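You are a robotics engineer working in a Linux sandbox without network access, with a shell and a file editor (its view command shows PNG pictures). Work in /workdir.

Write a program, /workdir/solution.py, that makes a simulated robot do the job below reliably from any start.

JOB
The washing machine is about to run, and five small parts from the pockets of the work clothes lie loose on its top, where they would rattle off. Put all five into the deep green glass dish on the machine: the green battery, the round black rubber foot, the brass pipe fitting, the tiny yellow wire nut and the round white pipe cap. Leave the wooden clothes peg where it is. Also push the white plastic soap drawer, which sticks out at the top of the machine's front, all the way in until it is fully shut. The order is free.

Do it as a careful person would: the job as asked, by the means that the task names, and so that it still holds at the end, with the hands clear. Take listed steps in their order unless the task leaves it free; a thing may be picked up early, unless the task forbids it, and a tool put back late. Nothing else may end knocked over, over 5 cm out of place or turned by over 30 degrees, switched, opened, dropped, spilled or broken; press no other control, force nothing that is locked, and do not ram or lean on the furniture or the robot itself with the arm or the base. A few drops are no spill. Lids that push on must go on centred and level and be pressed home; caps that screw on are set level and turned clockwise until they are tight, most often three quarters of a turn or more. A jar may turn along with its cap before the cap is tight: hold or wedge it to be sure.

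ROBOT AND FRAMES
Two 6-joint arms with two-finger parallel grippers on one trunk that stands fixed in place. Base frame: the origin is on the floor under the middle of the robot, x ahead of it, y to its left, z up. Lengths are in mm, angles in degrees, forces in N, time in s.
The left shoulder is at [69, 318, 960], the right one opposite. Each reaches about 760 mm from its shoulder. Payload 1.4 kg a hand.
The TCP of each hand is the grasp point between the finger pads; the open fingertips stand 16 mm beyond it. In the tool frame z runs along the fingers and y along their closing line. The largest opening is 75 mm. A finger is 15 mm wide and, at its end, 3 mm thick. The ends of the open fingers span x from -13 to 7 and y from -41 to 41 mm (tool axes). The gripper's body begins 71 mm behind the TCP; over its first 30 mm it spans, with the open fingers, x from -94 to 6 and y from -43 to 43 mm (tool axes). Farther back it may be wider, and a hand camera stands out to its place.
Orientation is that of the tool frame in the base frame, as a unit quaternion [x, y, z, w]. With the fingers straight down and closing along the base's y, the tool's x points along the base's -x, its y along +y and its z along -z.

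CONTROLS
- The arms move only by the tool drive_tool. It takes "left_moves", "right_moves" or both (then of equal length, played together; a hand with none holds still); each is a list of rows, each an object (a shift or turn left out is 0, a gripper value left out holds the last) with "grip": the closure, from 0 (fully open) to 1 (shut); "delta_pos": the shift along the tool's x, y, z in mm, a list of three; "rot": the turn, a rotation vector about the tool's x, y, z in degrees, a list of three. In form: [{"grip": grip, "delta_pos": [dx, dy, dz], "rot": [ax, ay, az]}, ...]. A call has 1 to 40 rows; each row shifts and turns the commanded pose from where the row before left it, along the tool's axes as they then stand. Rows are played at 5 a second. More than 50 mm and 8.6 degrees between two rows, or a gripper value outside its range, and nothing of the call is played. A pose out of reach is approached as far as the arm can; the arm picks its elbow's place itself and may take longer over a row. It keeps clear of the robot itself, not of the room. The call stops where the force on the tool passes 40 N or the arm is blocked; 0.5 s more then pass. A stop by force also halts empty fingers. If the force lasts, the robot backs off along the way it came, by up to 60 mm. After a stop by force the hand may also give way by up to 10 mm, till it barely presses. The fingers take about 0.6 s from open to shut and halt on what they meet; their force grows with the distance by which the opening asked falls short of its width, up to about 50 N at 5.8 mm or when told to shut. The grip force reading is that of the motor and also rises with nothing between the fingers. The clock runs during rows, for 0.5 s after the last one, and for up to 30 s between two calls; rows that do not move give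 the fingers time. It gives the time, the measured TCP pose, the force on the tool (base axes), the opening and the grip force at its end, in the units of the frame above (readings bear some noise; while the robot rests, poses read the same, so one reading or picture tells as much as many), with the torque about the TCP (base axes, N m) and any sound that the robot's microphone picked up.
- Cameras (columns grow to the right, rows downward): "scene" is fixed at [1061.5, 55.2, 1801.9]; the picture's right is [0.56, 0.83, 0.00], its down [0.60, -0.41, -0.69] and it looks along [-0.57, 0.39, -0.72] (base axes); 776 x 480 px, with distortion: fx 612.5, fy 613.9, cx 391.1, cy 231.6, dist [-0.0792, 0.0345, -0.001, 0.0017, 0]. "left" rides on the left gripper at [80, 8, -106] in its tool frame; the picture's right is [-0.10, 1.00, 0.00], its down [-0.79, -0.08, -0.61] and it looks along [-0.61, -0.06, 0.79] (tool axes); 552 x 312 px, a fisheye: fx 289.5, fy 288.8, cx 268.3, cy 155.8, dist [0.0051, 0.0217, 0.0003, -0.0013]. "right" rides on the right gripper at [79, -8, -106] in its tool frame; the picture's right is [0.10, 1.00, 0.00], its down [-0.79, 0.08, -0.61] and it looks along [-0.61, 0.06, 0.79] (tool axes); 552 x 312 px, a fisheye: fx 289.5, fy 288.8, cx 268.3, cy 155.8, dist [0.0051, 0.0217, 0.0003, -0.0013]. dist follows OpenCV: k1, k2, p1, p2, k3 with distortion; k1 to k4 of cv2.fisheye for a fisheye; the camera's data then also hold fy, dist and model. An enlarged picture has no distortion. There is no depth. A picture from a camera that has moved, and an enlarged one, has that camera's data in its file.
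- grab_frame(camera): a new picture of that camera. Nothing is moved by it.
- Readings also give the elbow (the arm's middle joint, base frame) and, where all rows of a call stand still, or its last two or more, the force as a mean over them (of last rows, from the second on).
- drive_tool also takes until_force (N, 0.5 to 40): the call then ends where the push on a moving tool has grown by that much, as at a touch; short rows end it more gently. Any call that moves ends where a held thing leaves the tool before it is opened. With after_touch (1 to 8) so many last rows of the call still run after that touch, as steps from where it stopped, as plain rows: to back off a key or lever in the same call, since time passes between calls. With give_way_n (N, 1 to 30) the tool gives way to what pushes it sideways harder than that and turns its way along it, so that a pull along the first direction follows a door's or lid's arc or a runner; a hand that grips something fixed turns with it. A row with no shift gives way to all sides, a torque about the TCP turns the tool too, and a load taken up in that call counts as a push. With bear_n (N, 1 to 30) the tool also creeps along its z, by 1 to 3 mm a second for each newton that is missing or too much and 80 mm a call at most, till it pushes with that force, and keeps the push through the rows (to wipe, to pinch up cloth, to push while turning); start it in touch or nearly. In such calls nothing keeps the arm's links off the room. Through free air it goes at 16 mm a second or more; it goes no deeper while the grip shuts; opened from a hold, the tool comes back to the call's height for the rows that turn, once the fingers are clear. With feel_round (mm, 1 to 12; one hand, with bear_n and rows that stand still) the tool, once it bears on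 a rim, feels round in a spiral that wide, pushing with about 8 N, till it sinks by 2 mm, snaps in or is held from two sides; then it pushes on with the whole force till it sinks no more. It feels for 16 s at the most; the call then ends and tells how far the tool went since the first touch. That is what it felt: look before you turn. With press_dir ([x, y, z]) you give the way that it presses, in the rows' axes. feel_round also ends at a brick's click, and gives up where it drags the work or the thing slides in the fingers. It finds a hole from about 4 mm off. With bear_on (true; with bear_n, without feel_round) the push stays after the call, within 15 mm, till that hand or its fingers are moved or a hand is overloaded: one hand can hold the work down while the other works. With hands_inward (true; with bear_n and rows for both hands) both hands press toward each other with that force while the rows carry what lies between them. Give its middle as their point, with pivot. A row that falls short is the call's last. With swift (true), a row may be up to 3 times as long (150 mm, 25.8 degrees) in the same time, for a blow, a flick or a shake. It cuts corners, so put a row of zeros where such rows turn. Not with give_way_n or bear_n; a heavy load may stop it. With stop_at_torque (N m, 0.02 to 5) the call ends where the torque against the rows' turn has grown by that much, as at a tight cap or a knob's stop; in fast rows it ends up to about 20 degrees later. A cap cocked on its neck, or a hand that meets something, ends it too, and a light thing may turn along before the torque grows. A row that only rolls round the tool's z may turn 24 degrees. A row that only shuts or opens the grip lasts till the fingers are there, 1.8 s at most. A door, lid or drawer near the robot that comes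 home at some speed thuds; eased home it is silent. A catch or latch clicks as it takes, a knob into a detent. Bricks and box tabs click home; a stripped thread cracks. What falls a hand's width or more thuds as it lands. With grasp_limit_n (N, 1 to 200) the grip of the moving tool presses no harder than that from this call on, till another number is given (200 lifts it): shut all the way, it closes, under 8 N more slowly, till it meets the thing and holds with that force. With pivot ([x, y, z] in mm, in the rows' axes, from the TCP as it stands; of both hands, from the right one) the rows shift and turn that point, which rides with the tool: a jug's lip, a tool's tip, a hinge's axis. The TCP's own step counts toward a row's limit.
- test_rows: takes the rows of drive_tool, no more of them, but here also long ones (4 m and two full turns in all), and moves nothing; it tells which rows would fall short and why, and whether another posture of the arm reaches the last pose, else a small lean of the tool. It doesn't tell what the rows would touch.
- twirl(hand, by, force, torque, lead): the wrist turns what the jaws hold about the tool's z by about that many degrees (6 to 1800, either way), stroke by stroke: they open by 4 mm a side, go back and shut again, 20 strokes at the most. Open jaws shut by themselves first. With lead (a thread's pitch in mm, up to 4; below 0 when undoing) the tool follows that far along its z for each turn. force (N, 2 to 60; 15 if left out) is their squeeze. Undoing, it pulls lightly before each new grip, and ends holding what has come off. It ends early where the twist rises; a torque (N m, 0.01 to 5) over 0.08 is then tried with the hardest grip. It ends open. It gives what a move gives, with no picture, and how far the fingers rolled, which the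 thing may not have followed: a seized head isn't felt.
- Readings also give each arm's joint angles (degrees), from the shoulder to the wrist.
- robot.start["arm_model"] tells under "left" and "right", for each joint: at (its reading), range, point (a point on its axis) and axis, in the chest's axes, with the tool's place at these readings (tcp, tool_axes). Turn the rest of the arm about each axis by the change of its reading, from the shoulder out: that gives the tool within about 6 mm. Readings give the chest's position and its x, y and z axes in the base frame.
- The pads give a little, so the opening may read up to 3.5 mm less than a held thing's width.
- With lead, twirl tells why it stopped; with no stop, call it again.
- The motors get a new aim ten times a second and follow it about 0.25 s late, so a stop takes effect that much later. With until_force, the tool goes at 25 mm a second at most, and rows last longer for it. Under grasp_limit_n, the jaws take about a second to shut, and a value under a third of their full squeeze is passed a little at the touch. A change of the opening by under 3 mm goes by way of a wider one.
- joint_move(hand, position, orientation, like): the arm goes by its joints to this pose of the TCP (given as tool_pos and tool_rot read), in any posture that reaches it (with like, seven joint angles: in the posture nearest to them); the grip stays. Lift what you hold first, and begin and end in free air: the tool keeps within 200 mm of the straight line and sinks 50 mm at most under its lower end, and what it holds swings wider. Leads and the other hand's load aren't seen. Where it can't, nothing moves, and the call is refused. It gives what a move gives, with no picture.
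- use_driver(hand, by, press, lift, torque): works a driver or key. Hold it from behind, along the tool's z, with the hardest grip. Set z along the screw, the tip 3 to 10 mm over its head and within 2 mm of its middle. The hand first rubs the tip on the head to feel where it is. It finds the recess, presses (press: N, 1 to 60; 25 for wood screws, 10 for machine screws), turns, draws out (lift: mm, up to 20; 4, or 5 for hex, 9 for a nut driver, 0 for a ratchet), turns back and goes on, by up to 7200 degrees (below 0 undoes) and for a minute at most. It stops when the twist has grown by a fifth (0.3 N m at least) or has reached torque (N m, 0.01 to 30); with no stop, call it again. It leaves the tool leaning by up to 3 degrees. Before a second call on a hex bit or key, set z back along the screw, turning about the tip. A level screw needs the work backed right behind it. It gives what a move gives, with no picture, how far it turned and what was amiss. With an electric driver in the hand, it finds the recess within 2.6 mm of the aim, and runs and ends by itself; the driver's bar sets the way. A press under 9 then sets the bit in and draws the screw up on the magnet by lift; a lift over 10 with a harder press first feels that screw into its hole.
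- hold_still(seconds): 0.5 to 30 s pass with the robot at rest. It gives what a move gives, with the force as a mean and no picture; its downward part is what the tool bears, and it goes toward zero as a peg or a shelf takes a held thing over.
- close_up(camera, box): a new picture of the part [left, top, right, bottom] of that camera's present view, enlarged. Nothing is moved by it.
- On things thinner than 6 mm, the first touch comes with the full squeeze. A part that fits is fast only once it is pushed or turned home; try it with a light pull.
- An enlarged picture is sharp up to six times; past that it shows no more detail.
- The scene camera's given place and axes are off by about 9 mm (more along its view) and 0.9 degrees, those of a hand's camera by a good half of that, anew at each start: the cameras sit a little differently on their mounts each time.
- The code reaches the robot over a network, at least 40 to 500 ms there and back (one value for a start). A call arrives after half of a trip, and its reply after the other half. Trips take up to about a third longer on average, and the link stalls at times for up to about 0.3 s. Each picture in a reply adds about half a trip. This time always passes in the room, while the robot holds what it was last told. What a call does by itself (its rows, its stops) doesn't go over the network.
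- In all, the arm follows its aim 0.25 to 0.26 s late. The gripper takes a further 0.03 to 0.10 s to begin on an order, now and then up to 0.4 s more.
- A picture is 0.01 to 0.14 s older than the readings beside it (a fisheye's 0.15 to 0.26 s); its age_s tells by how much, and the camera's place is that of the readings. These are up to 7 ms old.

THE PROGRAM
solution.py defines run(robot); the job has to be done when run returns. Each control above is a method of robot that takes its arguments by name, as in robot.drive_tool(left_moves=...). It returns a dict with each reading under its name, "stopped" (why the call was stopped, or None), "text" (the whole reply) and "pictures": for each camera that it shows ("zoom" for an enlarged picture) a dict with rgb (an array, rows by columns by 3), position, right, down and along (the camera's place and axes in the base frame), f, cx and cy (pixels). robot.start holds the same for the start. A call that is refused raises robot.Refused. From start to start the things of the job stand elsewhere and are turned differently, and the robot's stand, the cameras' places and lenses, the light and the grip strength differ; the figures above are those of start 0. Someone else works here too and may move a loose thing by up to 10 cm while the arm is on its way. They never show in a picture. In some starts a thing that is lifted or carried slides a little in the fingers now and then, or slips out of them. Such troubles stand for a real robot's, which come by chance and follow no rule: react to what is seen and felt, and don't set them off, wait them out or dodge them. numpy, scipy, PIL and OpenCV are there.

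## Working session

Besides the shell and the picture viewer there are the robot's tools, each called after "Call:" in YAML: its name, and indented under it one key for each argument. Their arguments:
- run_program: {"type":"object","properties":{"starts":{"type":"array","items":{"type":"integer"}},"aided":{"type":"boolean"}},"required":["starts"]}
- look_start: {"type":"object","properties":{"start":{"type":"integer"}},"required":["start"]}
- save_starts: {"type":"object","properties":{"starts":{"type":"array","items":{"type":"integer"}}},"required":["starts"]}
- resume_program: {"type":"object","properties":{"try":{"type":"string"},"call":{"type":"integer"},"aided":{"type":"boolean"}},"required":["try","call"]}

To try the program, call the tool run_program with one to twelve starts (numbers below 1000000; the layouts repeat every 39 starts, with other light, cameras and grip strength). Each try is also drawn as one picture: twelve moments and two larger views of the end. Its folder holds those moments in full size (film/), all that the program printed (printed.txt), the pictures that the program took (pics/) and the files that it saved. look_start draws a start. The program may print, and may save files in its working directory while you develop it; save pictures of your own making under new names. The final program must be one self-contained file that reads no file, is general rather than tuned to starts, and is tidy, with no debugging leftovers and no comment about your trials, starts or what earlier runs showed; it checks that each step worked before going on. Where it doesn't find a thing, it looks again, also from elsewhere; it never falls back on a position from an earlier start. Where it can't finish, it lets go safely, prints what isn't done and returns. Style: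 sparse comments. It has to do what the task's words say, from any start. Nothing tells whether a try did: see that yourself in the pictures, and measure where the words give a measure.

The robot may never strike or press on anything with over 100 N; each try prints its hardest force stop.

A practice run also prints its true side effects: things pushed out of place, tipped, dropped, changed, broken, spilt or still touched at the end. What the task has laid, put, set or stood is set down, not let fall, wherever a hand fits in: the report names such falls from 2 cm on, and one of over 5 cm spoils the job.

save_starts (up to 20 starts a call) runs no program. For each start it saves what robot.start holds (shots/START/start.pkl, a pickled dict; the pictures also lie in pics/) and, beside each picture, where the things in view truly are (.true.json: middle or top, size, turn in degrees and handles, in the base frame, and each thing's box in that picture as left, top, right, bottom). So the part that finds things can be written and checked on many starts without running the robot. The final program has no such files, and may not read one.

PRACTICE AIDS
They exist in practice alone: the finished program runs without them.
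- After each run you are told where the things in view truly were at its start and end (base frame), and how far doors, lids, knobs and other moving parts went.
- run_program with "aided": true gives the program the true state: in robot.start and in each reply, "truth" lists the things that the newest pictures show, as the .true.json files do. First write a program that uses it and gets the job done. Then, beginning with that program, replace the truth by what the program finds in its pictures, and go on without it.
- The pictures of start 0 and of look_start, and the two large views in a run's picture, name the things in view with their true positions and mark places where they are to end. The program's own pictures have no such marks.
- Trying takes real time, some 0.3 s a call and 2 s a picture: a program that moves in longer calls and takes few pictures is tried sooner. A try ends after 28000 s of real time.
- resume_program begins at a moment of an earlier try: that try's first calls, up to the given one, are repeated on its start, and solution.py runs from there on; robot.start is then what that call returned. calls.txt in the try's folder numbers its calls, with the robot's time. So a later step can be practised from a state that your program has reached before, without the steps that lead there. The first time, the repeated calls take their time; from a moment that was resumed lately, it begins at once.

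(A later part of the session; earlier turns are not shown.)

```bash
cd /workdir && cat src/d_plans.py src/e_arm.py
```

```text
Plan = namedtuple("Plan", "cost place axes gap")
FINGERTIP = np.array([1.0, 0.0, 16.0])


def strain(side, place, axes):
    """From 0 to 1 as a pose nears the ends of the joints' ranges, and infinite beyond."""
    q = inverse(side, place, axes)
    room = (np.minimum(q - JOINT_RANGE[0], JOINT_RANGE[1] - q) - [4, 4, 1, 5, 6, 6]).min(-1)
    return np.where(room < 0, np.inf, ramp(room, 10, 0))


def cheapest(cost, count):
    order = np.argsort(cost)[:count]
    return order[np.isfinite(cost[order])]


def best_plan(cost, place, axes, gap):
    for i in cheapest(cost, 1):
        return Plan(cost[i], place[i], axes[i], np.broadcast_to(gap, cost.shape)[i])
    return None


def tightness(room, least, ample):
    return np.where(room < least, np.inf, ramp(room, ample, least) ** 2)


def plan_grasp(world, side, name):
    thing, (centre, frame) = world.things[name], world.frame(name)
    ways = [(frame[:, 1], 2 * thing.radius, 40, 0)] + [(frame[:, 0], 2 * thing.half_length, 22, 3)] * thing.long
    plans = []
    for (across, width, slant, extra), spare in product(ways, (22, 12)):
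        heading, tilt, lean, depth = grid(bearing(centre - SHOULDERS[side]) + np.arange(-112, 113, 8.0),
                                          np.r_[-10:40:8.0, 42:80:2.0], np.arange(-30, 31, 7.5), [6, 11])
        axes, hand = attitude(heading, tilt, lean), hand_points(side, min(width + spare, 75))
        place = centre + 3 * axes[:, :, 0] * (depth[:, None] < 10) - axes[:, :, 2] * depth[:, None]
        tips, camera = posed(hand[hand[:, 2] > 15], place, axes), posed(hand[hand[:, 0] > 30], place, axes)
        camera = np.where(world.on_top(camera) > -8, camera[..., 2], np.inf)
        place[:, 2] += TOP + np.maximum((1 if thing.lying else 4) - tips[..., 2].min(1), 5 - camera.min(1))
        upper_tip = place[:, 2] - TOP + axes[:, 2] @ [5, 0, 16] + np.abs(axes[:, 2, 1]) * width / 2
        bite = (thing.radius if thing.lying else thing.height - 4) - upper_tip
        askew = np.degrees(np.arccos(np.minimum(np.abs(turn(2, heading)[:, :, 1] @ across), 1))) * thing.long
        cost = (extra + (22 - spare) / 8 + (depth - 6) / 4 + ((tilt - 20) / 30) ** 2 + np.abs(lean) / 7
                + np.abs(heading - heading.mean()) / 120 + 4 * tightness(slant - askew, 0, slant)
                + 6 * tightness(bite, 0, 5 if thing.lying else 13)
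                + 2 * strain(side, place, axes) + np.minimum(strain(side, place + 50 * UP, axes), 2))
        i = cheapest(cost, 500)
        if len(i):
            room = world.clearance(posed(hand, place[i], axes[i]), skip=("machine", name))
            plans.append(best_plan(cost[i] + 8 * tightness(room, 2, 16), place[i], axes[i], min(width + spare, 75)))
        if plans and plans[-1] and plans[-1].cost < 2:
            break
    return min(filter(None, plans), key=lambda plan: plan.cost, default=None)


def plan_release(world, side, load, gap, taken):
    """The pose in which the load hangs lowest in the dish, beside the spots taken and clear of the glass."""
    dish = world.place("dish")
    outward = bearing(dish - SHOULDERS[side])
    heading, tilt, x, y = grid([-24.0, 0, 24], np.arange(16, 91, 4.0), np.arange(-40, 21, 4.0), [-18, -9, 0, 9, 18])
    axes, spots = attitude(outward + heading, tilt), np.stack([x, y, 0 * x], -1) @ turn(2, outward).T
    place = dish + spots - axes @ load.mean(0)
    place[:, 2] = TOP + DISH_HEIGHT + 45
    inside = DISH_RIM - DISH_WALL - norm((posed(load, place, axes) - dish)[..., :2]).max(1)
    cost = np.abs(heading) / 12 + tilt / 20 + 60 * tightness(inside, 2, 18)
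    cost[np.isinf(strain(side, place - 30 * UP, axes))] = np.inf
    body, floor = np.vstack([hand_points(side, gap), load]), TOP + DISH_WALL + (38 if taken else 3)
    sinking, fits = cheapest(cost, 900), np.zeros(len(cost), bool)
    while len(sinking):
        points = posed(body, place[sinking] - 3 * UP, axes[sinking])
        free = world.distance("dish", points, hollow=True).min(1) > 9
        sinking = sinking[free & (points[:, -len(load):, 2].min(1) > floor)]
        place[sinking, 2] -= 3
        fits[sinking] = True
    cost += (place + axes @ load.mean(0))[:, 2] - TOP + 12 * strain(side, place, axes)
    cost += sum(12 * ramp(norm((spots - spot)[:, :2]), 16, 7) for spot in taken)
    i = cheapest(np.where(fits, cost, np.inf), 150)
    for _ in range(10 * bool(len(i))):
        low = i[world.clearance(posed(body, place[i], axes[i]), skip=("dish",)) < 9]
        place[low, 2] += 4
        cost[low] += 4
    return best_plan(cost[i], place[i], axes[i], gap)


def plan_push(world, side):
    """The pose in which shut fingers touch the front of the drawer when that is home."""
    yaw, out = bearing(world.frame("machine")[1][:, 0]), world.drawer
    heading, tilt, lean, y = grid(np.arange(-90, 91, 10.0), np.arange(20, 71, 10.0), np.arange(-40, 41, 10.0),
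                                  PANEL[:, 1].mean() + np.array([-78, -40, 0, 40, 78]))
    axes, inward = attitude(yaw + heading, tilt, lean), turn(2, yaw)[:, 0]
    place = world.to_base("machine", np.stack([0 * y, y, 0 * y - 55], -1)) - axes @ FINGERTIP
    cost = (6 * tightness(axes[:, :, 2] @ inward, 0.2, 0.8) + np.abs(tilt - 45) / 40 + np.abs(lean) / 40
            + np.abs(heading) / 100 + np.abs(y - y.mean()) / 50)
    start = place - (out + 22) * inward
    cost += sum(strain(side, p, axes) for p in (place + 20 * inward, start, start + 130 * UP))
    i, hand = cheapest(cost, 500), hand_points(side, 0)
    for opening, touch in ((0, place[i]), (out, start[i])):
        world.drawer = opening
        cost[i] += 4 * tightness(world.clearance(posed(hand[hand[:, 2] < -20], touch, axes[i])), 8, 20)
    return best_plan(cost[i], place[i], axes[i], 0)


def plan_set_down(world, side, other, grasp, load):
    """A pose that puts the load, as it stood, on a free spot near to the other arm."""
    x, y, swing = grid(np.arange(40, 250, 15.0), np.arange(-255, 256, 15.0), np.arange(-60, 61, 15.0))
    spots, axes = world.to_base("machine", np.stack([x, y, 0 * x], -1)), turn(2, swing) @ grasp.axes
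    place = spots - axes @ load.mean(0)
    place[:, 2] = grasp.place[2]
    cost = norm(spots - SHOULDERS[other]) / 15 + 2 * strain(side, place, axes) + strain(side, place + 50 * UP, axes)
    i = cheapest(cost, 900)
    if not len(i):
        return None
    for points, least, ample in ((hand_points(side, grasp.gap), 4, 20), (load, 15, 50)):
        cost[i] += 8 * tightness(world.clearance(posed(points, place[i], axes[i]), skip=("machine",)), least, ample)
    cost[i] += tightness(world.clearance(posed(hand_points(side, grasp.gap), place[i], axes[i])), -3, 0)
    return best_plan(cost[i], place[i], axes[i], grasp.gap)


def plan_view(side, target):
    """A high pose from which the hand's camera sees a place on the top ahead of the fingers."""
    heading = bearing(target - SHOULDERS[side])
    reach, height, tilt = grid(np.arange(220, 600, 20.0), [130, 160, 190], np.arange(10, 41, 5.0))
    place, axes = SHOULDERS[side] + reach[:, None] * turn(2, heading)[:, 0], attitude(heading, tilt)
    place[:, 2] = TOP + height
    sight = np.einsum("nij,ni->nj", axes, target - place) - [80, 0, -106]
    off_axis = np.degrees(np.arctan2(-sight[:, 0], sight[:, 2]))
    return best_plan(np.abs(off_axis - 22) / 4 + norm(sight) / 100 + strain(side, place, axes), place, axes, 75)


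def plan_rest(world, side, view, avoid=None):
    """The joint angles of a folded arm that hides as little of the machine as may be."""
    sign, options = np.sign(SHOULDERS[side][1]), []
    spots = np.stack(grid(np.arange(-120, 400, 25), np.arange(-300, 301, 25), [0]), -1)
    uv = world.pixels(view, world.to_base("machine", spots))
    for swing in range(-20, 101, 20):
        q, mask = np.array([sign * swing, -35, 112, 73, 0, 0]), np.zeros(view.value.shape, np.uint8)
        for solid in arm_solids(side, q):
            world.paint(mask, view, solid, 1)
        if avoid is None or abs(q[0] - avoid) > 50:
            options.append((sample(mask, uv).mean() * world.has_machine + abs(swing - 40) * 2e-4, q))
    return min(options, key=lambda option: option[0])[1]


def plan_route(world, side, start, goal, body):
    """Joint angles toward a goal, raised at the shoulder over all that is in the way or may be put there."""
    def room(q):
        points = posed(body, *world.tool(side, q))
        near_dish = norm((points - world.place("dish"))[:, :2]) < DISH_RIM + 110
        return min(world.clearance(points) - 28, points[near_dish, 2].min(initial=np.inf) - TOP - DISH_HEIGHT - 18)

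    route = np.linspace(start, goal, int(np.abs(goal - start).max() / 2.5) + 2)
    lifts, each = np.zeros(len(route)), np.arange(len(route))
    for i, q in enumerate(route):
        while lifts[i] < 40 and room(q - [0, lifts[i], 0, 0, 0, 0]) < 0:
            lifts[i] += 1
    route[:, 1] -= np.max(lifts - 2 * np.maximum(np.abs(each - each[:, None]) - 1, 0), 1)
    return route


class Arm:
    def __init__(self, job, side):
        self.job, self.world, self.side = job, job.world, side
        self.aim = self.read()
        self.bias = np.zeros(3)
        self.part = self.load = self.grasp = None
        self.oriented = self.resting = False

    def read(self):
        reading = self.job.reading
        return (np.array(reading[self.side + "_tool_pos"], float),
                Rotation.from_quat(reading[self.side + "_tool_rot"]).as_matrix())

    def joints(self):
        return inverse(self.side, *self.read())

    def pose(self):
        return self.world.tool(self.side, self.joints())

    def gap(self):
        return self.job.reading[self.side + "_grip_width"]

    def force(self):
        return np.array(self.job.reading[self.side + "_force"])

    def body(self, gap=0):
        hand = hand_points(self.side, max(gap, self.gap()))
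        return np.vstack([hand, self.load]) if self.part else hand

    def drive(self, rows):
        self.resting = False
        for i in range(0, len(rows), 40):
            moves = {self.side + "_moves": rows[i:i + 40]}
            self.job.reading = self.job.robot.drive_tool(grasp_limit_n=20, **moves)
            stopped = self.job.reading["stopped"]
            DBG.move(self)
            if stopped or norm(self.read()[0] - self.aim[0]) > 60 and i + 40 >= len(rows):
                self.aim, self.bias = self.read(), np.zeros(3)
                raise Trouble(f"the {self.side} arm stopped short: {stopped or 'it did not follow'}")
            if self.part and self.gap() < 4:
                raise Trouble(f"the {NAMES[self.part]} left the fingers")

    def follow(self, route, pace):
        rows = []
        for q in route:
            (place, axes), (goal, goal_axes) = self.aim, forward(self.side, np.clip(q, *JOINT_RANGE))
            swing = Rotation.from_matrix(axes.T @ goal_axes).as_rotvec(degrees=True)
            count = int(max(norm(goal - place) / pace, norm(swing) / 7)) + 1
            for i in range(count):
                shift = (goal - place) / count @ axes @ twist(swing * i / count)
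                rows.append({"delta_pos": shift.tolist(), "rot": (swing / count).tolist()})
            self.aim = goal, goal_axes
        self.drive(rows + [{}])

    def grip(self, gap):
        self.drive([{"grip": float(np.clip(1 - gap / 75, 0, 1))}, {}, {}])

    def line(self, place, axes, pace=12):
        self.follow([self.world.reading_for(self.side, place + self.bias, axes)], pace)

    def settle(self, place, axes, across=2.5, height=3.0, rounds=7):
        """Go straight to a pose and work off what the soft joints leave of the way."""
        for _ in range(rounds):
            self.line(place, axes, 8)
            miss = place - self.pose()[0]
            DBG.log("   miss", miss, "bias", self.bias)
            if norm(miss[:2]) < across and abs(miss[2]) < height:
                break
            self.bias = np.clip(self.bias + 0.5 * miss, [-8, -8, -14], [8, 8, 20])
        return miss

    def above(self, place, axes, least, room, gap=0):
        """The nearest place straight above at which the hand has that much room."""
        body, place = self.body(gap), place + least * UP
        while place[2] < TOP + 220 and self.world.clearance(posed(body, place, axes)) < room:
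            place = place + 5 * UP
        return place

    def rise(self, least=0):
        place, axes = self.pose()
        goal = self.above(place, axes, max(least, TOP + 75 - place[2]), 22)
        if goal[2] > place[2] + 4:
            self.bias[2] = max(self.bias[2], 0)
            self.line(goal + 8 * UP, axes)

    def travel(self, goal, gap=None):
        self.rise()
        self.bias = np.zeros(3)
        if gap is not None and abs(gap - self.gap()) > 3:
            self.grip(gap)
        self.follow(plan_route(self.world, self.side, inverse(self.side, *self.aim), goal, self.body()), 30)

    def joints_over(self, plan, least):
        return self.world.reading_for(self.side, self.above(plan.place, plan.axes, least, 18, plan.gap), plan.axes)

    def hover(self, plan, least):
        for arm in self.job.arms.values():
            if arm is not self:
                arm.rest()
        self.travel(self.joints_over(plan, least), None if self.part else plan.gap)

    def rest(self, elsewhere=False):
        if elsewhere or not self.resting:
            self.travel(plan_rest(self.world, self.side, self.job.scene, self.joints()[0] if elsewhere else None))
            self.resting = True
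```

```bash
cd /workdir && cat src/f_job.py
```

```text
class Job:
    def __init__(self, robot):
        self.robot, self.reading, self.world = robot, robot.start, World()
        self.arms = {side: Arm(self, side) for side in SHOULDERS}
        self.scene = self.view(robot.start["pictures"]["scene"])
        self.done, self.taken, self.tries = set(), [], Counter()
        self.lost_at, self.faint, self.stale = {}, set(), True

    def view(self, picture, side=None):
        return View(picture, side, {s: arm.joints() for s, arm in self.arms.items()},
                    {s: arm.gap() for s, arm in self.arms.items()})

    def look(self, side=None):
        camera = side or "scene"
        return self.view(self.robot.grab_frame(camera=camera)["pictures"][camera], side)

    def zoom(self, points):
        uv = self.world.pixels(self.scene, points)
        low = np.clip(uv.min(0) - 8, 0, self.scene.size - 41)
        high = np.clip(uv.max(0) + 8, low + 40, self.scene.size - 1)
        reply = self.robot.close_up(camera="scene", box=[int(v) for v in (*low, *high)])
        return self.view(reply["pictures"]["zoom"])

    def unknown(self):
        held = [arm.part for arm in self.arms.values()]
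        return [name for name in SHAPES if name not in (*self.world.things, *self.done, *held)]

    def search(self, views, target=None):
        """Follow the known things in these pictures and seek the others; tells whether any has moved."""
        world, seen, missing = self.world, set(), set()
        for view in views:
            found, gone = world.track(view)
            seen.update(found)
            missing.update(name for name in gone if not (view.side and name in self.faint))
            DBG.look(self, view, found, gone)
        unproven = {target} & set(world.things) - self.faint
        lost = (missing | unproven) - seen | missing & {"dish"}
        for name in lost:
            self.lost_at[name] = world.place(name)
            del world.things[name]
        new = {name for name in self.unknown() if world.find(views, name)}
        unmoved = {name for name in new if norm(world.place(name) - self.lost_at.pop(name, 0)) < 5}
        self.faint |= unmoved
        DBG.found(self, new, lost)
        return bool((new | lost) - (unmoved & lost))

    def survey(self):
        """Find all that lies on the top, from other viewpoints too if something is wanting."""
        world = self.world
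        for elsewhere in (False, True):
            for arm in self.arms.values():
                if arm.part:
                    arm.hover(arm.grasp, 50)
                else:
                    arm.rest(elsewhere)
            if not world.has_machine:
                self.scene = self.look()
                if not (world.find([self.scene], "dish") and world.find_machine(self.scene)):
                    continue
            boxes = [[[x, y, 0], [x + 320, y + 345, 40]] for x in (-20, 240) for y in (-320, -25)]
            views = [self.zoom(world.to_base("machine", corners(box))) for box in boxes]
            self.search(views + [self.look()] * ("dish" in self.unknown()))
            for name in self.done & set(PARTS):
                if world.find(views, name, doubt=0.15):
                    print(f"the {NAMES[name]} lies outside the dish")
                    self.done.remove(name)
                    DBG.found(self, [name], "")
            if not self.unknown():
                break
        if not world.has_machine:
            raise Trouble("the machine with the dish is not to be seen")
        for x, y in product((90, 260), (-190, 0, 190)):
            if self.unknown() and self.tries["sweep"] < 12:
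                self.tries["sweep"] += 1
                spot = world.to_base("machine", np.array([x, y, 0]))
                self.inspect(self.nearest(spot), spot)
        self.stale = False

    def nearest(self, place):
        return min(self.arms.values(), key=lambda arm: (not arm.part, norm(place - SHOULDERS[arm.side])))

    def inspect(self, arm, spot):
        arm.hover(plan_view(arm.side, spot), 0)
        view = self.look(arm.side)
        self.search([view])
        arm.oriented = True
        return view

    def orient(self, arm):
        """A first look from above shows how far the arm's readings are off."""
        if not arm.oriented:
            places = [self.world.place(name) for name in self.world.things]
            self.inspect(arm, np.mean([self.world.place("dish")] * 3 + places, 0))

    def confirm(self, arm, target=None, widely=True):
        """Sharpen the places from where the hand is; the target must be seen, and nothing may have moved."""
        world, views = self.world, [self.look(arm.side)]
        if widely:
            bodies = [world.to_base(name, thing.points) for name, thing in world.things.items()]
            views.append(self.zoom(np.vstack([world.place("dish"), *bodies])))
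        if self.search(views, target):
            raise Moved("things on the top are not where they were")

    def approach(self, arm, plan, least, target=None):
        """Come in high, and go lower only while everything is still in its place."""
        arm.hover(plan, least)
        self.confirm(arm)
        arm.follow([arm.joints_over(plan, least)], 15)
        self.confirm(arm, target)

    def find_drawer(self):
        front = self.world.to_base("machine", corners(DRAWER_WAY))
        for arm in self.arms.values():
            arm.rest()
        out = self.world.measure_drawer(self.zoom(front))
        if out is None:
            out = self.world.measure_drawer(self.inspect(self.nearest(front.mean(0)), front.mean(0)))
        if out is None:
            raise Trouble("the soap drawer is not to be seen")
        self.world.drawer = out

    def shut_drawer(self):
        world = self.world
        if world.drawer == DRAWER_TRAVEL:
            self.find_drawer()
        self.orient(self.nearest(world.place("dish")))
        plans = [(plan, arm) for arm in self.arms.values() if (plan := plan_push(world, arm.side))]
        if not plans:
            raise Trouble("the soap drawer is out of reach")
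        plan, arm = min(plans, key=lambda p: p[0].cost + (not p[1].oriented))
        DBG.plan(self, "push %s" % world.drawer, arm, plan)
        inward, spot = world.frame("machine")[1][:, 0], world.to_local("machine", plan.place)
        run_up = (world.drawer + 22) * inward
        self.orient(arm)
        arm.hover(plan._replace(place=world.to_base("machine", spot) - run_up), 130)
        self.search([self.look(arm.side)])
        home = world.to_base("machine", spot)
        arm.settle(home - run_up + 130 * UP, plan.axes, 6, 15)
        arm.settle(home - run_up, plan.axes, 6, 6)
        arm.settle(home - 25 * inward, plan.axes, 6, 6)
        begin, push, clicked = arm.pose()[0], arm.force(), False
        for step in range(5, 66, 5):
            arm.line(home + (step - 25) * inward, plan.axes)
            clicked |= "click" in self.reading["text"]
            held_up = step - (arm.pose()[0] - begin) @ inward > 15 or (push - arm.force()) @ inward > 15
            DBG.log("  push", step, (arm.pose()[0] - home) @ inward, (push - arm.force()) @ inward)
            if held_up:
                break
        short = (home - arm.pose()[0]) @ inward
        DBG.log("drawer short %.1f" % short, held_up)
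        arm.line(home - 45 * inward, plan.axes)
        if held_up and short < (35 if clicked else 12):
            self.done.add("drawer")
            world.drawer = 0.0
        arm.rise(130)

    def choose(self):
        """The part that is easiest to take, with the arm for it."""
        world, options = self.world, []
        for arm in self.arms.values():
            detour = 6 * ramp(norm(world.place("dish") - SHOULDERS[arm.side]), 740, 800)
            for name in PARTS:
                if name in world.things and self.tries[name] < 8 and (plan := plan_grasp(world, arm.side, name)):
                    options.append((plan.cost + detour + 2 * max(self.tries[name] - 1, 0), arm, name))
        return min(options, key=lambda option: option[0])[1:] if options else None

    def pick(self, arm, name):
        world = self.world
        self.orient(arm)
        plan = name in world.things and plan_grasp(world, arm.side, name)
        if not plan:
            raise Trouble(f"there is no way to grasp the {NAMES[name]}")
        DBG.plan(self, name, arm, plan)
        offset = plan.place - world.place(name)
        self.approach(arm, plan, 45, name)
        arm.settle(world.place(name) + offset + 24 * UP, plan.axes, 3, 7)
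        self.confirm(arm, widely=False)
        miss = arm.settle(world.place(name) + offset, plan.axes)
        if norm(miss) > 10:
            raise Trouble(f"the hand did not get down to the {NAMES[name]}")
        arm.grip(0)
        DBG.log("  gap", arm.gap())
        if arm.gap() < 5:
            arm.grip(plan.gap)
            raise Trouble(f"the fingers missed the {NAMES[name]}")
        place, axes = arm.pose()
        load = (world.to_base(name, world.things.pop(name).points[::3]) - place) @ axes
        arm.part, arm.load, arm.grasp = name, load - [0, load[:, 1].mean(), 0], plan._replace(place=place, axes=axes)
        arm.rise(40)

    def deliver(self, arm):
        world, name = self.world, arm.part
        if "dish" not in world.things:
            raise Trouble("the dish is not to be seen")
        other = next(a for a in self.arms.values() if a is not arm)
        gap = min(arm.gap() + 11, 75)
        plan = plan_release(world, arm.side, arm.load, gap, self.taken)
        if norm(world.place("dish") - SHOULDERS[other.side]) < norm(world.place("dish") - SHOULDERS[arm.side]) - 20:
            if not plan or plan.axes[2, 2] > -0.15:
                spot = plan_set_down(world, arm.side, other.side, arm.grasp, arm.load)
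                if spot:
                    return self.set_down(arm, spot)
        if not plan:
            raise Trouble("the dish is out of reach")
        DBG.plan(self, "release", arm, plan)
        offset = plan.place - world.place("dish")
        self.approach(arm, plan, 10, "dish")
        goal = world.place("dish") + offset
        arm.settle(goal + 18 * UP, plan.axes, 3, 8)
        if norm(arm.settle(goal + 3 * UP, plan.axes, 4, 6, rounds=2)[:2]) > 8:
            raise Trouble("the hand did not get into the dish")
        arm.part = None
        arm.grip(gap)
        self.done.add(name)
        self.faint.clear()
        self.taken.append(offset + plan.axes @ arm.load.mean(0))
        arm.rise(20)

    def set_down(self, arm, plan):
        DBG.plan(self, "set down", arm, plan)
        self.approach(arm, plan, 45)
        arm.settle(plan.place + 20 * UP, plan.axes, 5, 7)
        arm.settle(plan.place - UP, plan.axes, 5, 2.5)
        arm.part = None
        arm.grip(plan.gap)
        arm.rise(50)
        self.stale = True

    def step(self):
        """Do the next piece of the job; False once nothing more can be done."""
        if self.stale:
            self.survey()
        for arm in self.arms.values():
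            if arm.part:
                self.tries["carry", arm.part] += 1
                if self.tries["carry", arm.part] > 10:
                    return False
                self.deliver(arm)
                return True
        if "drawer" not in self.done and self.tries["drawer"] < 3:
            self.tries["drawer"] += 1
            self.shut_drawer()
            return True
        self.orient(self.nearest(self.world.place("dish")))
        choice = self.choose()
        if not choice:
            for name in PARTS:
                self.world.things.pop(name, None)
            self.survey()
            choice = self.choose()
        if choice:
            self.tries[choice[1]] += 1
            self.pick(*choice)
        return bool(choice)

    def recover(self, trouble):
        self.stale = bool(self.unknown()) or not isinstance(trouble, Moved)
        for arm in self.arms.values():
            if arm.part:
                self.reading = self.robot.hold_still(seconds=1.5)
            if arm.part and arm.gap() < 4:
                offset = arm.pose()[0] - self.world.place("dish")
                if norm(offset[:2]) < DISH_FOOT and offset[2] < DISH_HEIGHT + 20:
                    self.done.add(arm.part)
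                arm.part, self.stale = None, True

    def finish(self):
        for arm in self.arms.values():
            if arm.part and (spot := plan_set_down(self.world, arm.side, arm.side, arm.grasp, arm.load)):
                self.set_down(arm, spot)
        for arm in self.arms.values():
            arm.rest()

    def run(self):
        if self.world.find([self.scene], "dish"):
            self.world.find_machine(self.scene)
        for _ in range(100):
            try:
                if not self.step():
                    break
            except Trouble as trouble:
                print(trouble)
                DBG.log("!!", trouble)
                self.recover(trouble)


def run(robot):
    job = Job(robot)
    for stage in (job.run, job.finish):
        try:
            stage()
        except (Trouble, robot.Refused) as trouble:
            print(trouble)
    left = [NAMES[name] for name in (*PARTS, "drawer") if name not in job.done]
    print("Not done: " + ", ".join(left) if left else "All five parts are in the dish and the soap drawer is shut.")
    DBG.end(job)
```

```bash
cd /workdir && cat src/a_geometry.py src/b_vision.py
```

```text
"""Put five loose parts into the dish on a washing machine and shut its soap drawer.

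Outlines of the known shapes are fitted to every picture. One filter keeps the places of the things
together with the errors of the cameras and of the arms. Lengths are in mm, angles in degrees.
"""
from collections import Counter, namedtuple
from itertools import product

import cv2
import numpy as np
from scipy.spatial.transform import Rotation

UP = np.array([0.0, 0.0, 1.0])

# The machine's frame: origin in the middle of the top's front edge, x into the machine, z up.
TOP, DEPTH, WIDTH = 850.0, 550.0, 600.0
PANEL = np.array([[0.0, 90.0, -130.0], [14.0, 290.0, -28.0]])
HANDLE = np.array([[-26.0, 130.0, -110.0], [0.0, 250.0, -88.0]])
DRAWER_TRAVEL = 200.0
DRAWER_WAY = np.array([[-220.0, 80.0, -130.0], [30.0, 300.0, 0.0]])
BODY = np.array([[0.0, -WIDTH / 2, -TOP], [DEPTH, WIDTH / 2, 0.0]])
# Kept clear of: the controls, the door, the sink beside the machine and the wall behind it.
KEEP_OUT = np.array([[[-28, -300, -TOP], [0, 45, -38]], [[-75, -300, -TOP], [0, 300, -150]],
                     [[-60, 380, -TOP], [600, 1000, 70]], [[560, -1000, -TOP], [900, 1000, 1000]]])
DISH_FOOT, DISH_RIM, DISH_HEIGHT, DISH_WALL = 50.0, 60.0, 85.0, 4.0
PARTS = ("battery", "foot", "fitting", "nut", "cap")
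NAMES = {"battery": "battery", "foot": "rubber foot", "fitting": "pipe fitting", "nut": "wire nut",
         "cap": "pipe cap", "drawer": "soap drawer"}

SHOULDERS = {"left": np.array([60.0, 300.0, 960.0]), "right": np.array([60.0, -300.0, 960.0])}
TRUNK = np.array([[[-62, -422, 0], [182, 422, 897]], [[5, -350, 0], [120, -250, 1010]], [[5, 250, 0], [120, 350, 1010]]])
JOINT_AXES = (2, 1, 1, 1, 0, 2)
LINKS = np.array([[20, 0, 0], [0, 0, 264], [-60, 0, 245], [0, 0, 73.9], [0, 0, 0], [44, 0, 166.3]])
JOINT_RANGE = np.array([[-145, -80, 34, -87, -85, -116], [145, 115, 172, 87, 85, 116]])


class Trouble(Exception):
    """A step could not be done."""


class Moved(Trouble):
    """Something is no longer where the plan took it to be."""


def norm(v):
    return np.linalg.norm(v, axis=-1)


def unit(v):
    return v / (norm(v)[..., None] + 1e-12)


def ramp(v, zero, one):
    return np.clip((v - zero) / (one - zero), 0, 1)


def bearing(v):
    return np.degrees(np.arctan2(v[..., 1], v[..., 0]))


def turn(axis, angle):
    c, s = np.cos(np.radians(angle)), np.sin(np.radians(angle))
    i, j = (axis + 1) % 3, (axis + 2) % 3
    m = np.zeros(np.shape(angle) + (3, 3))
    m[..., axis, axis] = 1
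    m[..., i, i], m[..., j, j], m[..., i, j], m[..., j, i] = c, c, -s, s
    return m


def twist(vector):
    return cv2.Rodrigues(np.radians(vector))[0]


def chain(side, q):
    """The ends of the arm's links, the TCP last, and the tool's axes."""
    points, axes = [SHOULDERS[side]], np.eye(3)
    for axis, angle, link in zip(JOINT_AXES, q, LINKS):
        axes = axes @ turn(axis, angle)
        points.append(points[-1] + axes @ link)
    return points, axes


def forward(side, q):
    points, axes = chain(side, q)
    return points[-1], axes


def inverse(side, place, axes):
    """Joint angles for one tool pose or many; out of reach, the tool falls short."""
    upper, fore, crook = LINKS[1, 2], norm(LINKS[2]), np.arctan2(-LINKS[2, 0], LINKS[2, 2])
    wrist = place - axes @ LINKS[5] - SHOULDERS[side]
    swing = bearing(wrist)
    local = turn(2, -swing) @ axes
    pitch = np.arctan2(local[..., 0, 2], local[..., 2, 2]) % (2 * np.pi)
    out = norm(wrist[..., :2]) - LINKS[0, 0] - LINKS[3, 2] * np.sin(pitch)
    up = wrist[..., 2] - LINKS[3, 2] * np.cos(pitch)
    bend = np.arccos(np.clip((out**2 + up**2 - upper**2 - fore**2) / (2 * upper * fore), -1, 1))
    bend = np.maximum(bend, np.radians(JOINT_RANGE[0, 2]) - crook)
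    shoulder = np.arctan2(out, up) - np.arctan2(fore * np.sin(bend), upper + fore * np.cos(bend))
    elbow = bend + crook
    yaw = -np.arcsin(np.clip(local[..., 1, 2], -1, 1))
    roll = np.arctan2(local[..., 1, 0], local[..., 1, 1])
    return np.degrees(np.stack([np.radians(swing), shoulder, elbow, pitch - shoulder - elbow, yaw, roll], -1))


def corners(box):
    return np.array(list(product(*np.transpose(box))), float)


def rings(*levels, count=24):
    a = np.arange(count) * 2 * np.pi / count
    return np.vstack([np.stack([r * np.cos(a), r * np.sin(a), np.full(count, z)], -1) for r, z in levels])


def finger_section(z):
    """The least x of a finger at the tool's z, and how far its two faces stand out from the opening."""
    levels = [-62, -51, -46, -36, -15, 16]
    return (np.interp(z, levels, [-95, -95, -70, -49, -31, -4]), (16 - z) * 0.057,
            np.interp(z, levels, [32, 32, 31, 24, 12, 3]))


def finger(gap, sign, *levels):
    points = []
    for z in levels:
        back, inner, outer = finger_section(z)
        points += [(x, sign * (gap / 2 + y), z) for x in (back, 7) for y in (inner, outer)]
    return np.array(points)


def hand_points(side, gap):
    """Points on the outside of a hand: fingers, body, camera and its stalk."""
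    levels = (16, 9, 2, -5, -12, -19, -26, -33, -38, -42, -46, -48.5, -51, -62)
    body = list(product(np.linspace(-95, 7, 5), np.linspace(-43, 43, 5), (-64, -86)))
    camera = corners([[75, -11, -133], [97, 11, -111]]) + [0, 8 if side == "left" else -8, 0]
    stalk = [(x, 0, -116) for x in range(0, 75, 12)]
    return np.vstack([finger(gap, -1, *levels), finger(gap, 1, *levels), body, camera, stalk])


def posed(points, place, axes):
    return points @ np.swapaxes(axes, -1, -2) + place[..., None, :]


def attitude(heading, tilt, lean=0.0):
    """Tool axes with the fingers tilted from straight down toward a heading, then leant sideways."""
    return turn(2, heading) @ turn(0, lean) @ turn(1, 180 - tilt)


def grid(*values):
    return [v.ravel() for v in np.meshgrid(*values)]


# Convex pieces of each thing as it stands, with what its outline is told by (None: not measured).
SHAPES = {
    "dish": [(rings((DISH_FOOT, 0), (DISH_RIM - 0.5, DISH_HEIGHT), count=40), "dish")],
    "fitting": [(rings((10.4, 0), (10.4, 36)), "fitting"), (rings((14.5, 12), (14.5, 24)), None)],
    "nut": [(rings((7.8, 0), (4.4, 22)), "nut")],
    "foot": [(rings((14.8, 0), (11.8, 26)), "black")],
    "battery": [(rings((7.1, 0), (7.1, 34.5)), "battery"), (rings((7.1, 34.5), (7.1, 49)), "edge")],
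    "cap": [(rings((14.8, 0), (14.8, 22)), "edge"), (rings((14.5, 22)), "face")],
    "peg": [(corners([[-36, -5.5, 0], [36, 5.5, 9.5]]), "peg")],
}


class Thing:
    def __init__(self, name, lying=False):
        self.name, self.lying = name, lying
        self.long = lying or name == "peg"
        self.pieces = SHAPES[name]
        if lying:
            tip = turn(1, 90 + {"nut": 9, "foot": 6.5}.get(name, 0))
            points = np.vstack([v for v, _ in self.pieces]) @ tip.T
            shift = np.array([(points[:, 0].max() + points[:, 0].min()) / 2, 0, points[:, 2].min()])
            shift[2] += 2.5 * (name == "fitting")
            self.pieces = [(v @ tip.T - shift, look) for v, look in self.pieces]
        self.points = np.vstack([v for v, _ in self.pieces])
        self.half_length, self.radius, self.height = self.points.max(0)


# Hue range and the saturations at which a colour begins to count and counts in full.
COLOURS = {"dish": (74, 124, 0.06, 0.14), "battery": (130, 178, 0.15, 0.3), "nut": (43.5, 60, 0.35, 0.55),
           "fitting": (31, 43, 0.45, 0.62), "peg": (20, 34, 0.26, 0.38)}
FINGER_OUTLINE = np.array([[5.2, 7.4, -8], [5.4, 2.8, 16], [5, 0, 16], [-3.8, -0.3, 16], [-27, 0.3, -8]])


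def sample(image, uv):
    count = uv.size // 2
    block = np.resize(uv.astype(np.float32), (count // 512 + 1, 512, 2))
    values = cv2.remap(image, block, None, cv2.INTER_LINEAR, borderMode=cv2.BORDER_REPLICATE)
    return values.reshape(-1, *image.shape[2:])[:count].reshape(uv.shape[:-1] + image.shape[2:])


class View:
    """A picture with its camera's data and the arms' readings at that time."""

    def __init__(self, picture, side, joints, gaps):
        self.picture, self.side, self.joints, self.gaps = picture, side, joints, gaps
        self.position = np.array(picture["position"], float)
        self.axes = np.array([picture[k] for k in ("right", "down", "along")], float).T
        self.focus = np.array([picture["f"], picture.get("fy", picture["f"])])
        self.centre = np.array([picture["cx"], picture["cy"]]) - 0.5
        self.rgb = cv2.GaussianBlur(np.asarray(picture["rgb"], np.float32), (0, 0), 0.7)
        self.size = np.array(self.rgb.shape[1::-1])
        grey = self.rgb.mean(2)
        pale = self.rgb.min(2) >= 0.72 * self.rgb.max(2)
        pale = pale if pale.any() else ~pale
        white = np.median(self.rgb[pale & (grey >= np.percentile(grey[pale], 65))], 0)
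        self.rgb /= np.maximum(white, 1)
        self.hue, self.saturation, self.value = cv2.split(cv2.cvtColor(self.rgb, cv2.COLOR_RGB2HSV))
        plain = cv2.morphologyEx(self.rgb.mean(2), cv2.MORPH_OPEN, np.ones((3, 3)))
        slope = np.dstack(np.gradient(np.log(cv2.GaussianBlur(plain, (0, 0), 0.8) + 0.05))[::-1])
        texture = cv2.medianBlur(np.minimum(norm(slope) * 4000, 255).astype(np.uint8), 31) / np.float32(4000)
        self.slope = np.dstack([slope, texture])
        self.maps = {}
        if side:
            place, axes = forward(side, joints[side])
            self.mount = (self.position - place) @ axes, axes.T @ self.axes

    def likeness(self, look):
        if look not in self.maps:
            if look == "black":
                like = ramp(self.value, 0.36, 0.22) * ramp(self.saturation * self.value, 0.1, 0.05)
            elif look == "pale":
                like = ramp(self.value, 0.2, 0.32) * ramp(self.saturation, 0.26, 0.16)
            else:
                low, high, faint, full = COLOURS[look]
                like = (ramp(self.hue, low - 3, low) * ramp(self.hue, high + 3, high)
                        * ramp(self.saturation, faint, full) * ramp(self.saturation * self.value, 0.025, 0.05))
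            self.maps[look] = like.astype(np.float32)
        return self.maps[look]

    def project(self, local):
        model, k = self.picture.get("model"), self.picture.get("dist")
        if model == "fisheye":
            angle = np.arctan2(norm(local[..., :2]), local[..., 2])
            xy = unit(local[..., :2]) * (angle * np.polyval([*k[::-1], 1], np.minimum(angle, 1.4) ** 2))[..., None]
        else:
            xy = local[..., :2] / np.maximum(local[..., 2:], 20)
            if model == "radial":
                x, y = np.clip(xy[..., 0], -1, 1), np.clip(xy[..., 1], -1, 1)
                r2 = x * x + y * y
                skew = [2 * k[2] * x * y + k[3] * (r2 + 2 * x * x), k[2] * (r2 + 2 * y * y) + 2 * k[3] * x * y]
                xy = xy * np.polyval([k[4], k[1], k[0], 1], r2)[..., None] + np.stack(skew, -1)
        return self.centre + self.focus * xy

    def ray(self, uv):
        xy = np.zeros(2)
        for _ in range(60):
            xy += (uv - self.project(np.append(xy, 1) * 100)) / self.focus
        return np.append(xy, 1)

    def inside(self, uv):
        return np.all((uv > 2) & (uv < self.size - 3), -1)

    def edge(self, uv, normal, full=0.012):
        slope = sample(self.slope, uv)
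        across = np.abs(np.sum(slope[..., :2] * normal, -1))
        along = np.abs(slope[..., 0] * normal[..., 1] - slope[..., 1] * normal[..., 0])
        return ramp(across - 1.5 * along - slope[..., 2], 0, full)

    def evidence(self, uv, normal, looks, step, colourless):
        """How much each outline point looks like its thing's rim; an edge of any colour counts for less."""
        result = colourless * np.max([self.edge(uv + normal * step * k, normal, 0.025) for k in (-0.3, 0.3)], 0)
        for look in set(looks):
            at, n = uv[..., looks == look, :], normal[looks == look]
            if look in ("edge", "face"):
                value = np.max([self.edge(at + n * step * k, n) for k in (-0.3, 0, 0.3)], 0)
                value *= sample(self.likeness("pale"), at - n * step)
            elif look == "finger":
                inner, outer = sample(self.value, at - n * step), sample(self.value, at + n * step)
                value = ramp(outer / (inner + 0.02), 1.2, 1.7) * ramp(inner, 0.7, 0.5)
            else:
                like = self.likeness(look)
                value = np.maximum(sample(like, at - n * step) - sample(like, at + n * step), 0)
            result[..., looks == look] = np.maximum(result[..., looks == look], value)
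        return result

    def snap(self, uv, normal, looks, reach):
        """The nearest strong edge along each normal, and whether there is one."""
        steps = np.arange(-reach - 1, reach + 1.01, 0.5)
        line = uv + steps[:, None, None] * normal
        strength = norm(np.gradient(sample(self.rgb, line), axis=0))
        merit = strength * ramp(self.evidence(line, normal, looks, 2.0, 0.15), 0.05, 0.4)
        merit *= np.exp(-0.5 * (steps[:, None] / reach) ** 2)
        peak = (strength[1:-1] >= strength[:-2]) & (strength[1:-1] >= strength[2:])
        merit = merit[1:-1] * peak
        best, each = merit.argmax(0) + 1, np.arange(len(uv))
        a, b, c = (strength[best + k, each] for k in (-1, 0, 1))
        offset = steps[best] + 0.25 * np.clip((a - c) / np.minimum(a - 2 * b + c, -1e-9), -1, 1)
        return uv + normal * offset[:, None], merit.max(0) > 0.004


def outline(pieces, eye, count):
    """Points on the silhouette of convex pieces seen from eye, with tangents and looks."""
    along = unit(np.vstack([v for v, _ in pieces]).mean(0) - eye)
    right = unit(np.cross(along, [0.3, 0.5, 0.8]))
    axes = np.stack([right, np.cross(along, right), along], 1)

    def flat(points):
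        local = (points - eye) @ axes
        return (1000 * local[:, :2] / np.maximum(local[:, 2:], 1)).astype(np.float32)

    hulls = [v[cv2.convexHull(flat(v), returnPoints=False)[:, 0]] for v, _ in pieces]
    total = sum(norm(np.roll(h, -1, 0) - h).sum() for h, (_, look) in zip(hulls, pieces) if look)
    points, tangents, looks = [], [], []
    for hull, (_, look) in zip(hulls, pieces):
        if look is None:
            continue
        sides = np.roll(hull, -1, 0) - hull
        ends = np.cumsum(norm(sides))
        at = np.arange(0.5, count * ends[-1] / total) * total / count
        i = np.searchsorted(ends, at)
        found = hull[i] + unit(sides[i]) * (at - ends[i] + norm(sides[i]))[:, None]
        shown = np.ones(len(found), bool)
        for other, (_, other_look) in zip(hulls, pieces):
            if other is not hull and "face" not in (look, other_look):
                cover = flat(other)
                shown &= [cv2.pointPolygonTest(cover, tuple(map(float, p)), False) < 0 for p in flat(found)]
        points.append(found[shown])
        tangents.append(unit(sides[i])[shown])
        looks += [look] * shown.sum()
    return np.vstack(points), np.vstack(tangents), np.array(looks)


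def finger_edges(gap):
    """The outline of both fingertips as a hand's camera sees them."""
    points, tangents = [], []
    for sign in (-1, 1):
        line = (FINGER_OUTLINE + [0, gap / 2, 0]) * [1, sign, 1]
        for a, b, count in zip(line, line[1:], (6, 6, 3, 6)):
            points += [a + (b - a) * t for t in np.linspace(0.2, 0.85, count)]
            tangents += [-sign * unit(b - a)] * count
    return np.array(points), np.array(tangents), np.array(["finger"] * len(points))


def top_edges(eye, count=16):
    """Those edges of the machine's top that stand against what is behind them."""
    ring = np.array([[1.5, 1.5 - WIDTH / 2, -1.5], [1.5, WIDTH / 2 - 1.5, -1.5],
                     [DEPTH - 1.5, WIDTH / 2 - 1.5, -1.5], [DEPTH - 1.5, 1.5 - WIDTH / 2, -1.5]])
    sides = np.roll(ring, -1, 0) - ring
    points = (ring[:, None] + np.linspace(0.04, 0.96, count)[:, None] * sides[:, None]).reshape(-1, 3)
    tangents = np.repeat(unit(sides), count, 0)
    far = np.sum(np.cross(tangents, UP) * unit(eye - points), -1) > 0.05
    return points[far], tangents[far], np.array(["edge"] * far.sum())
```

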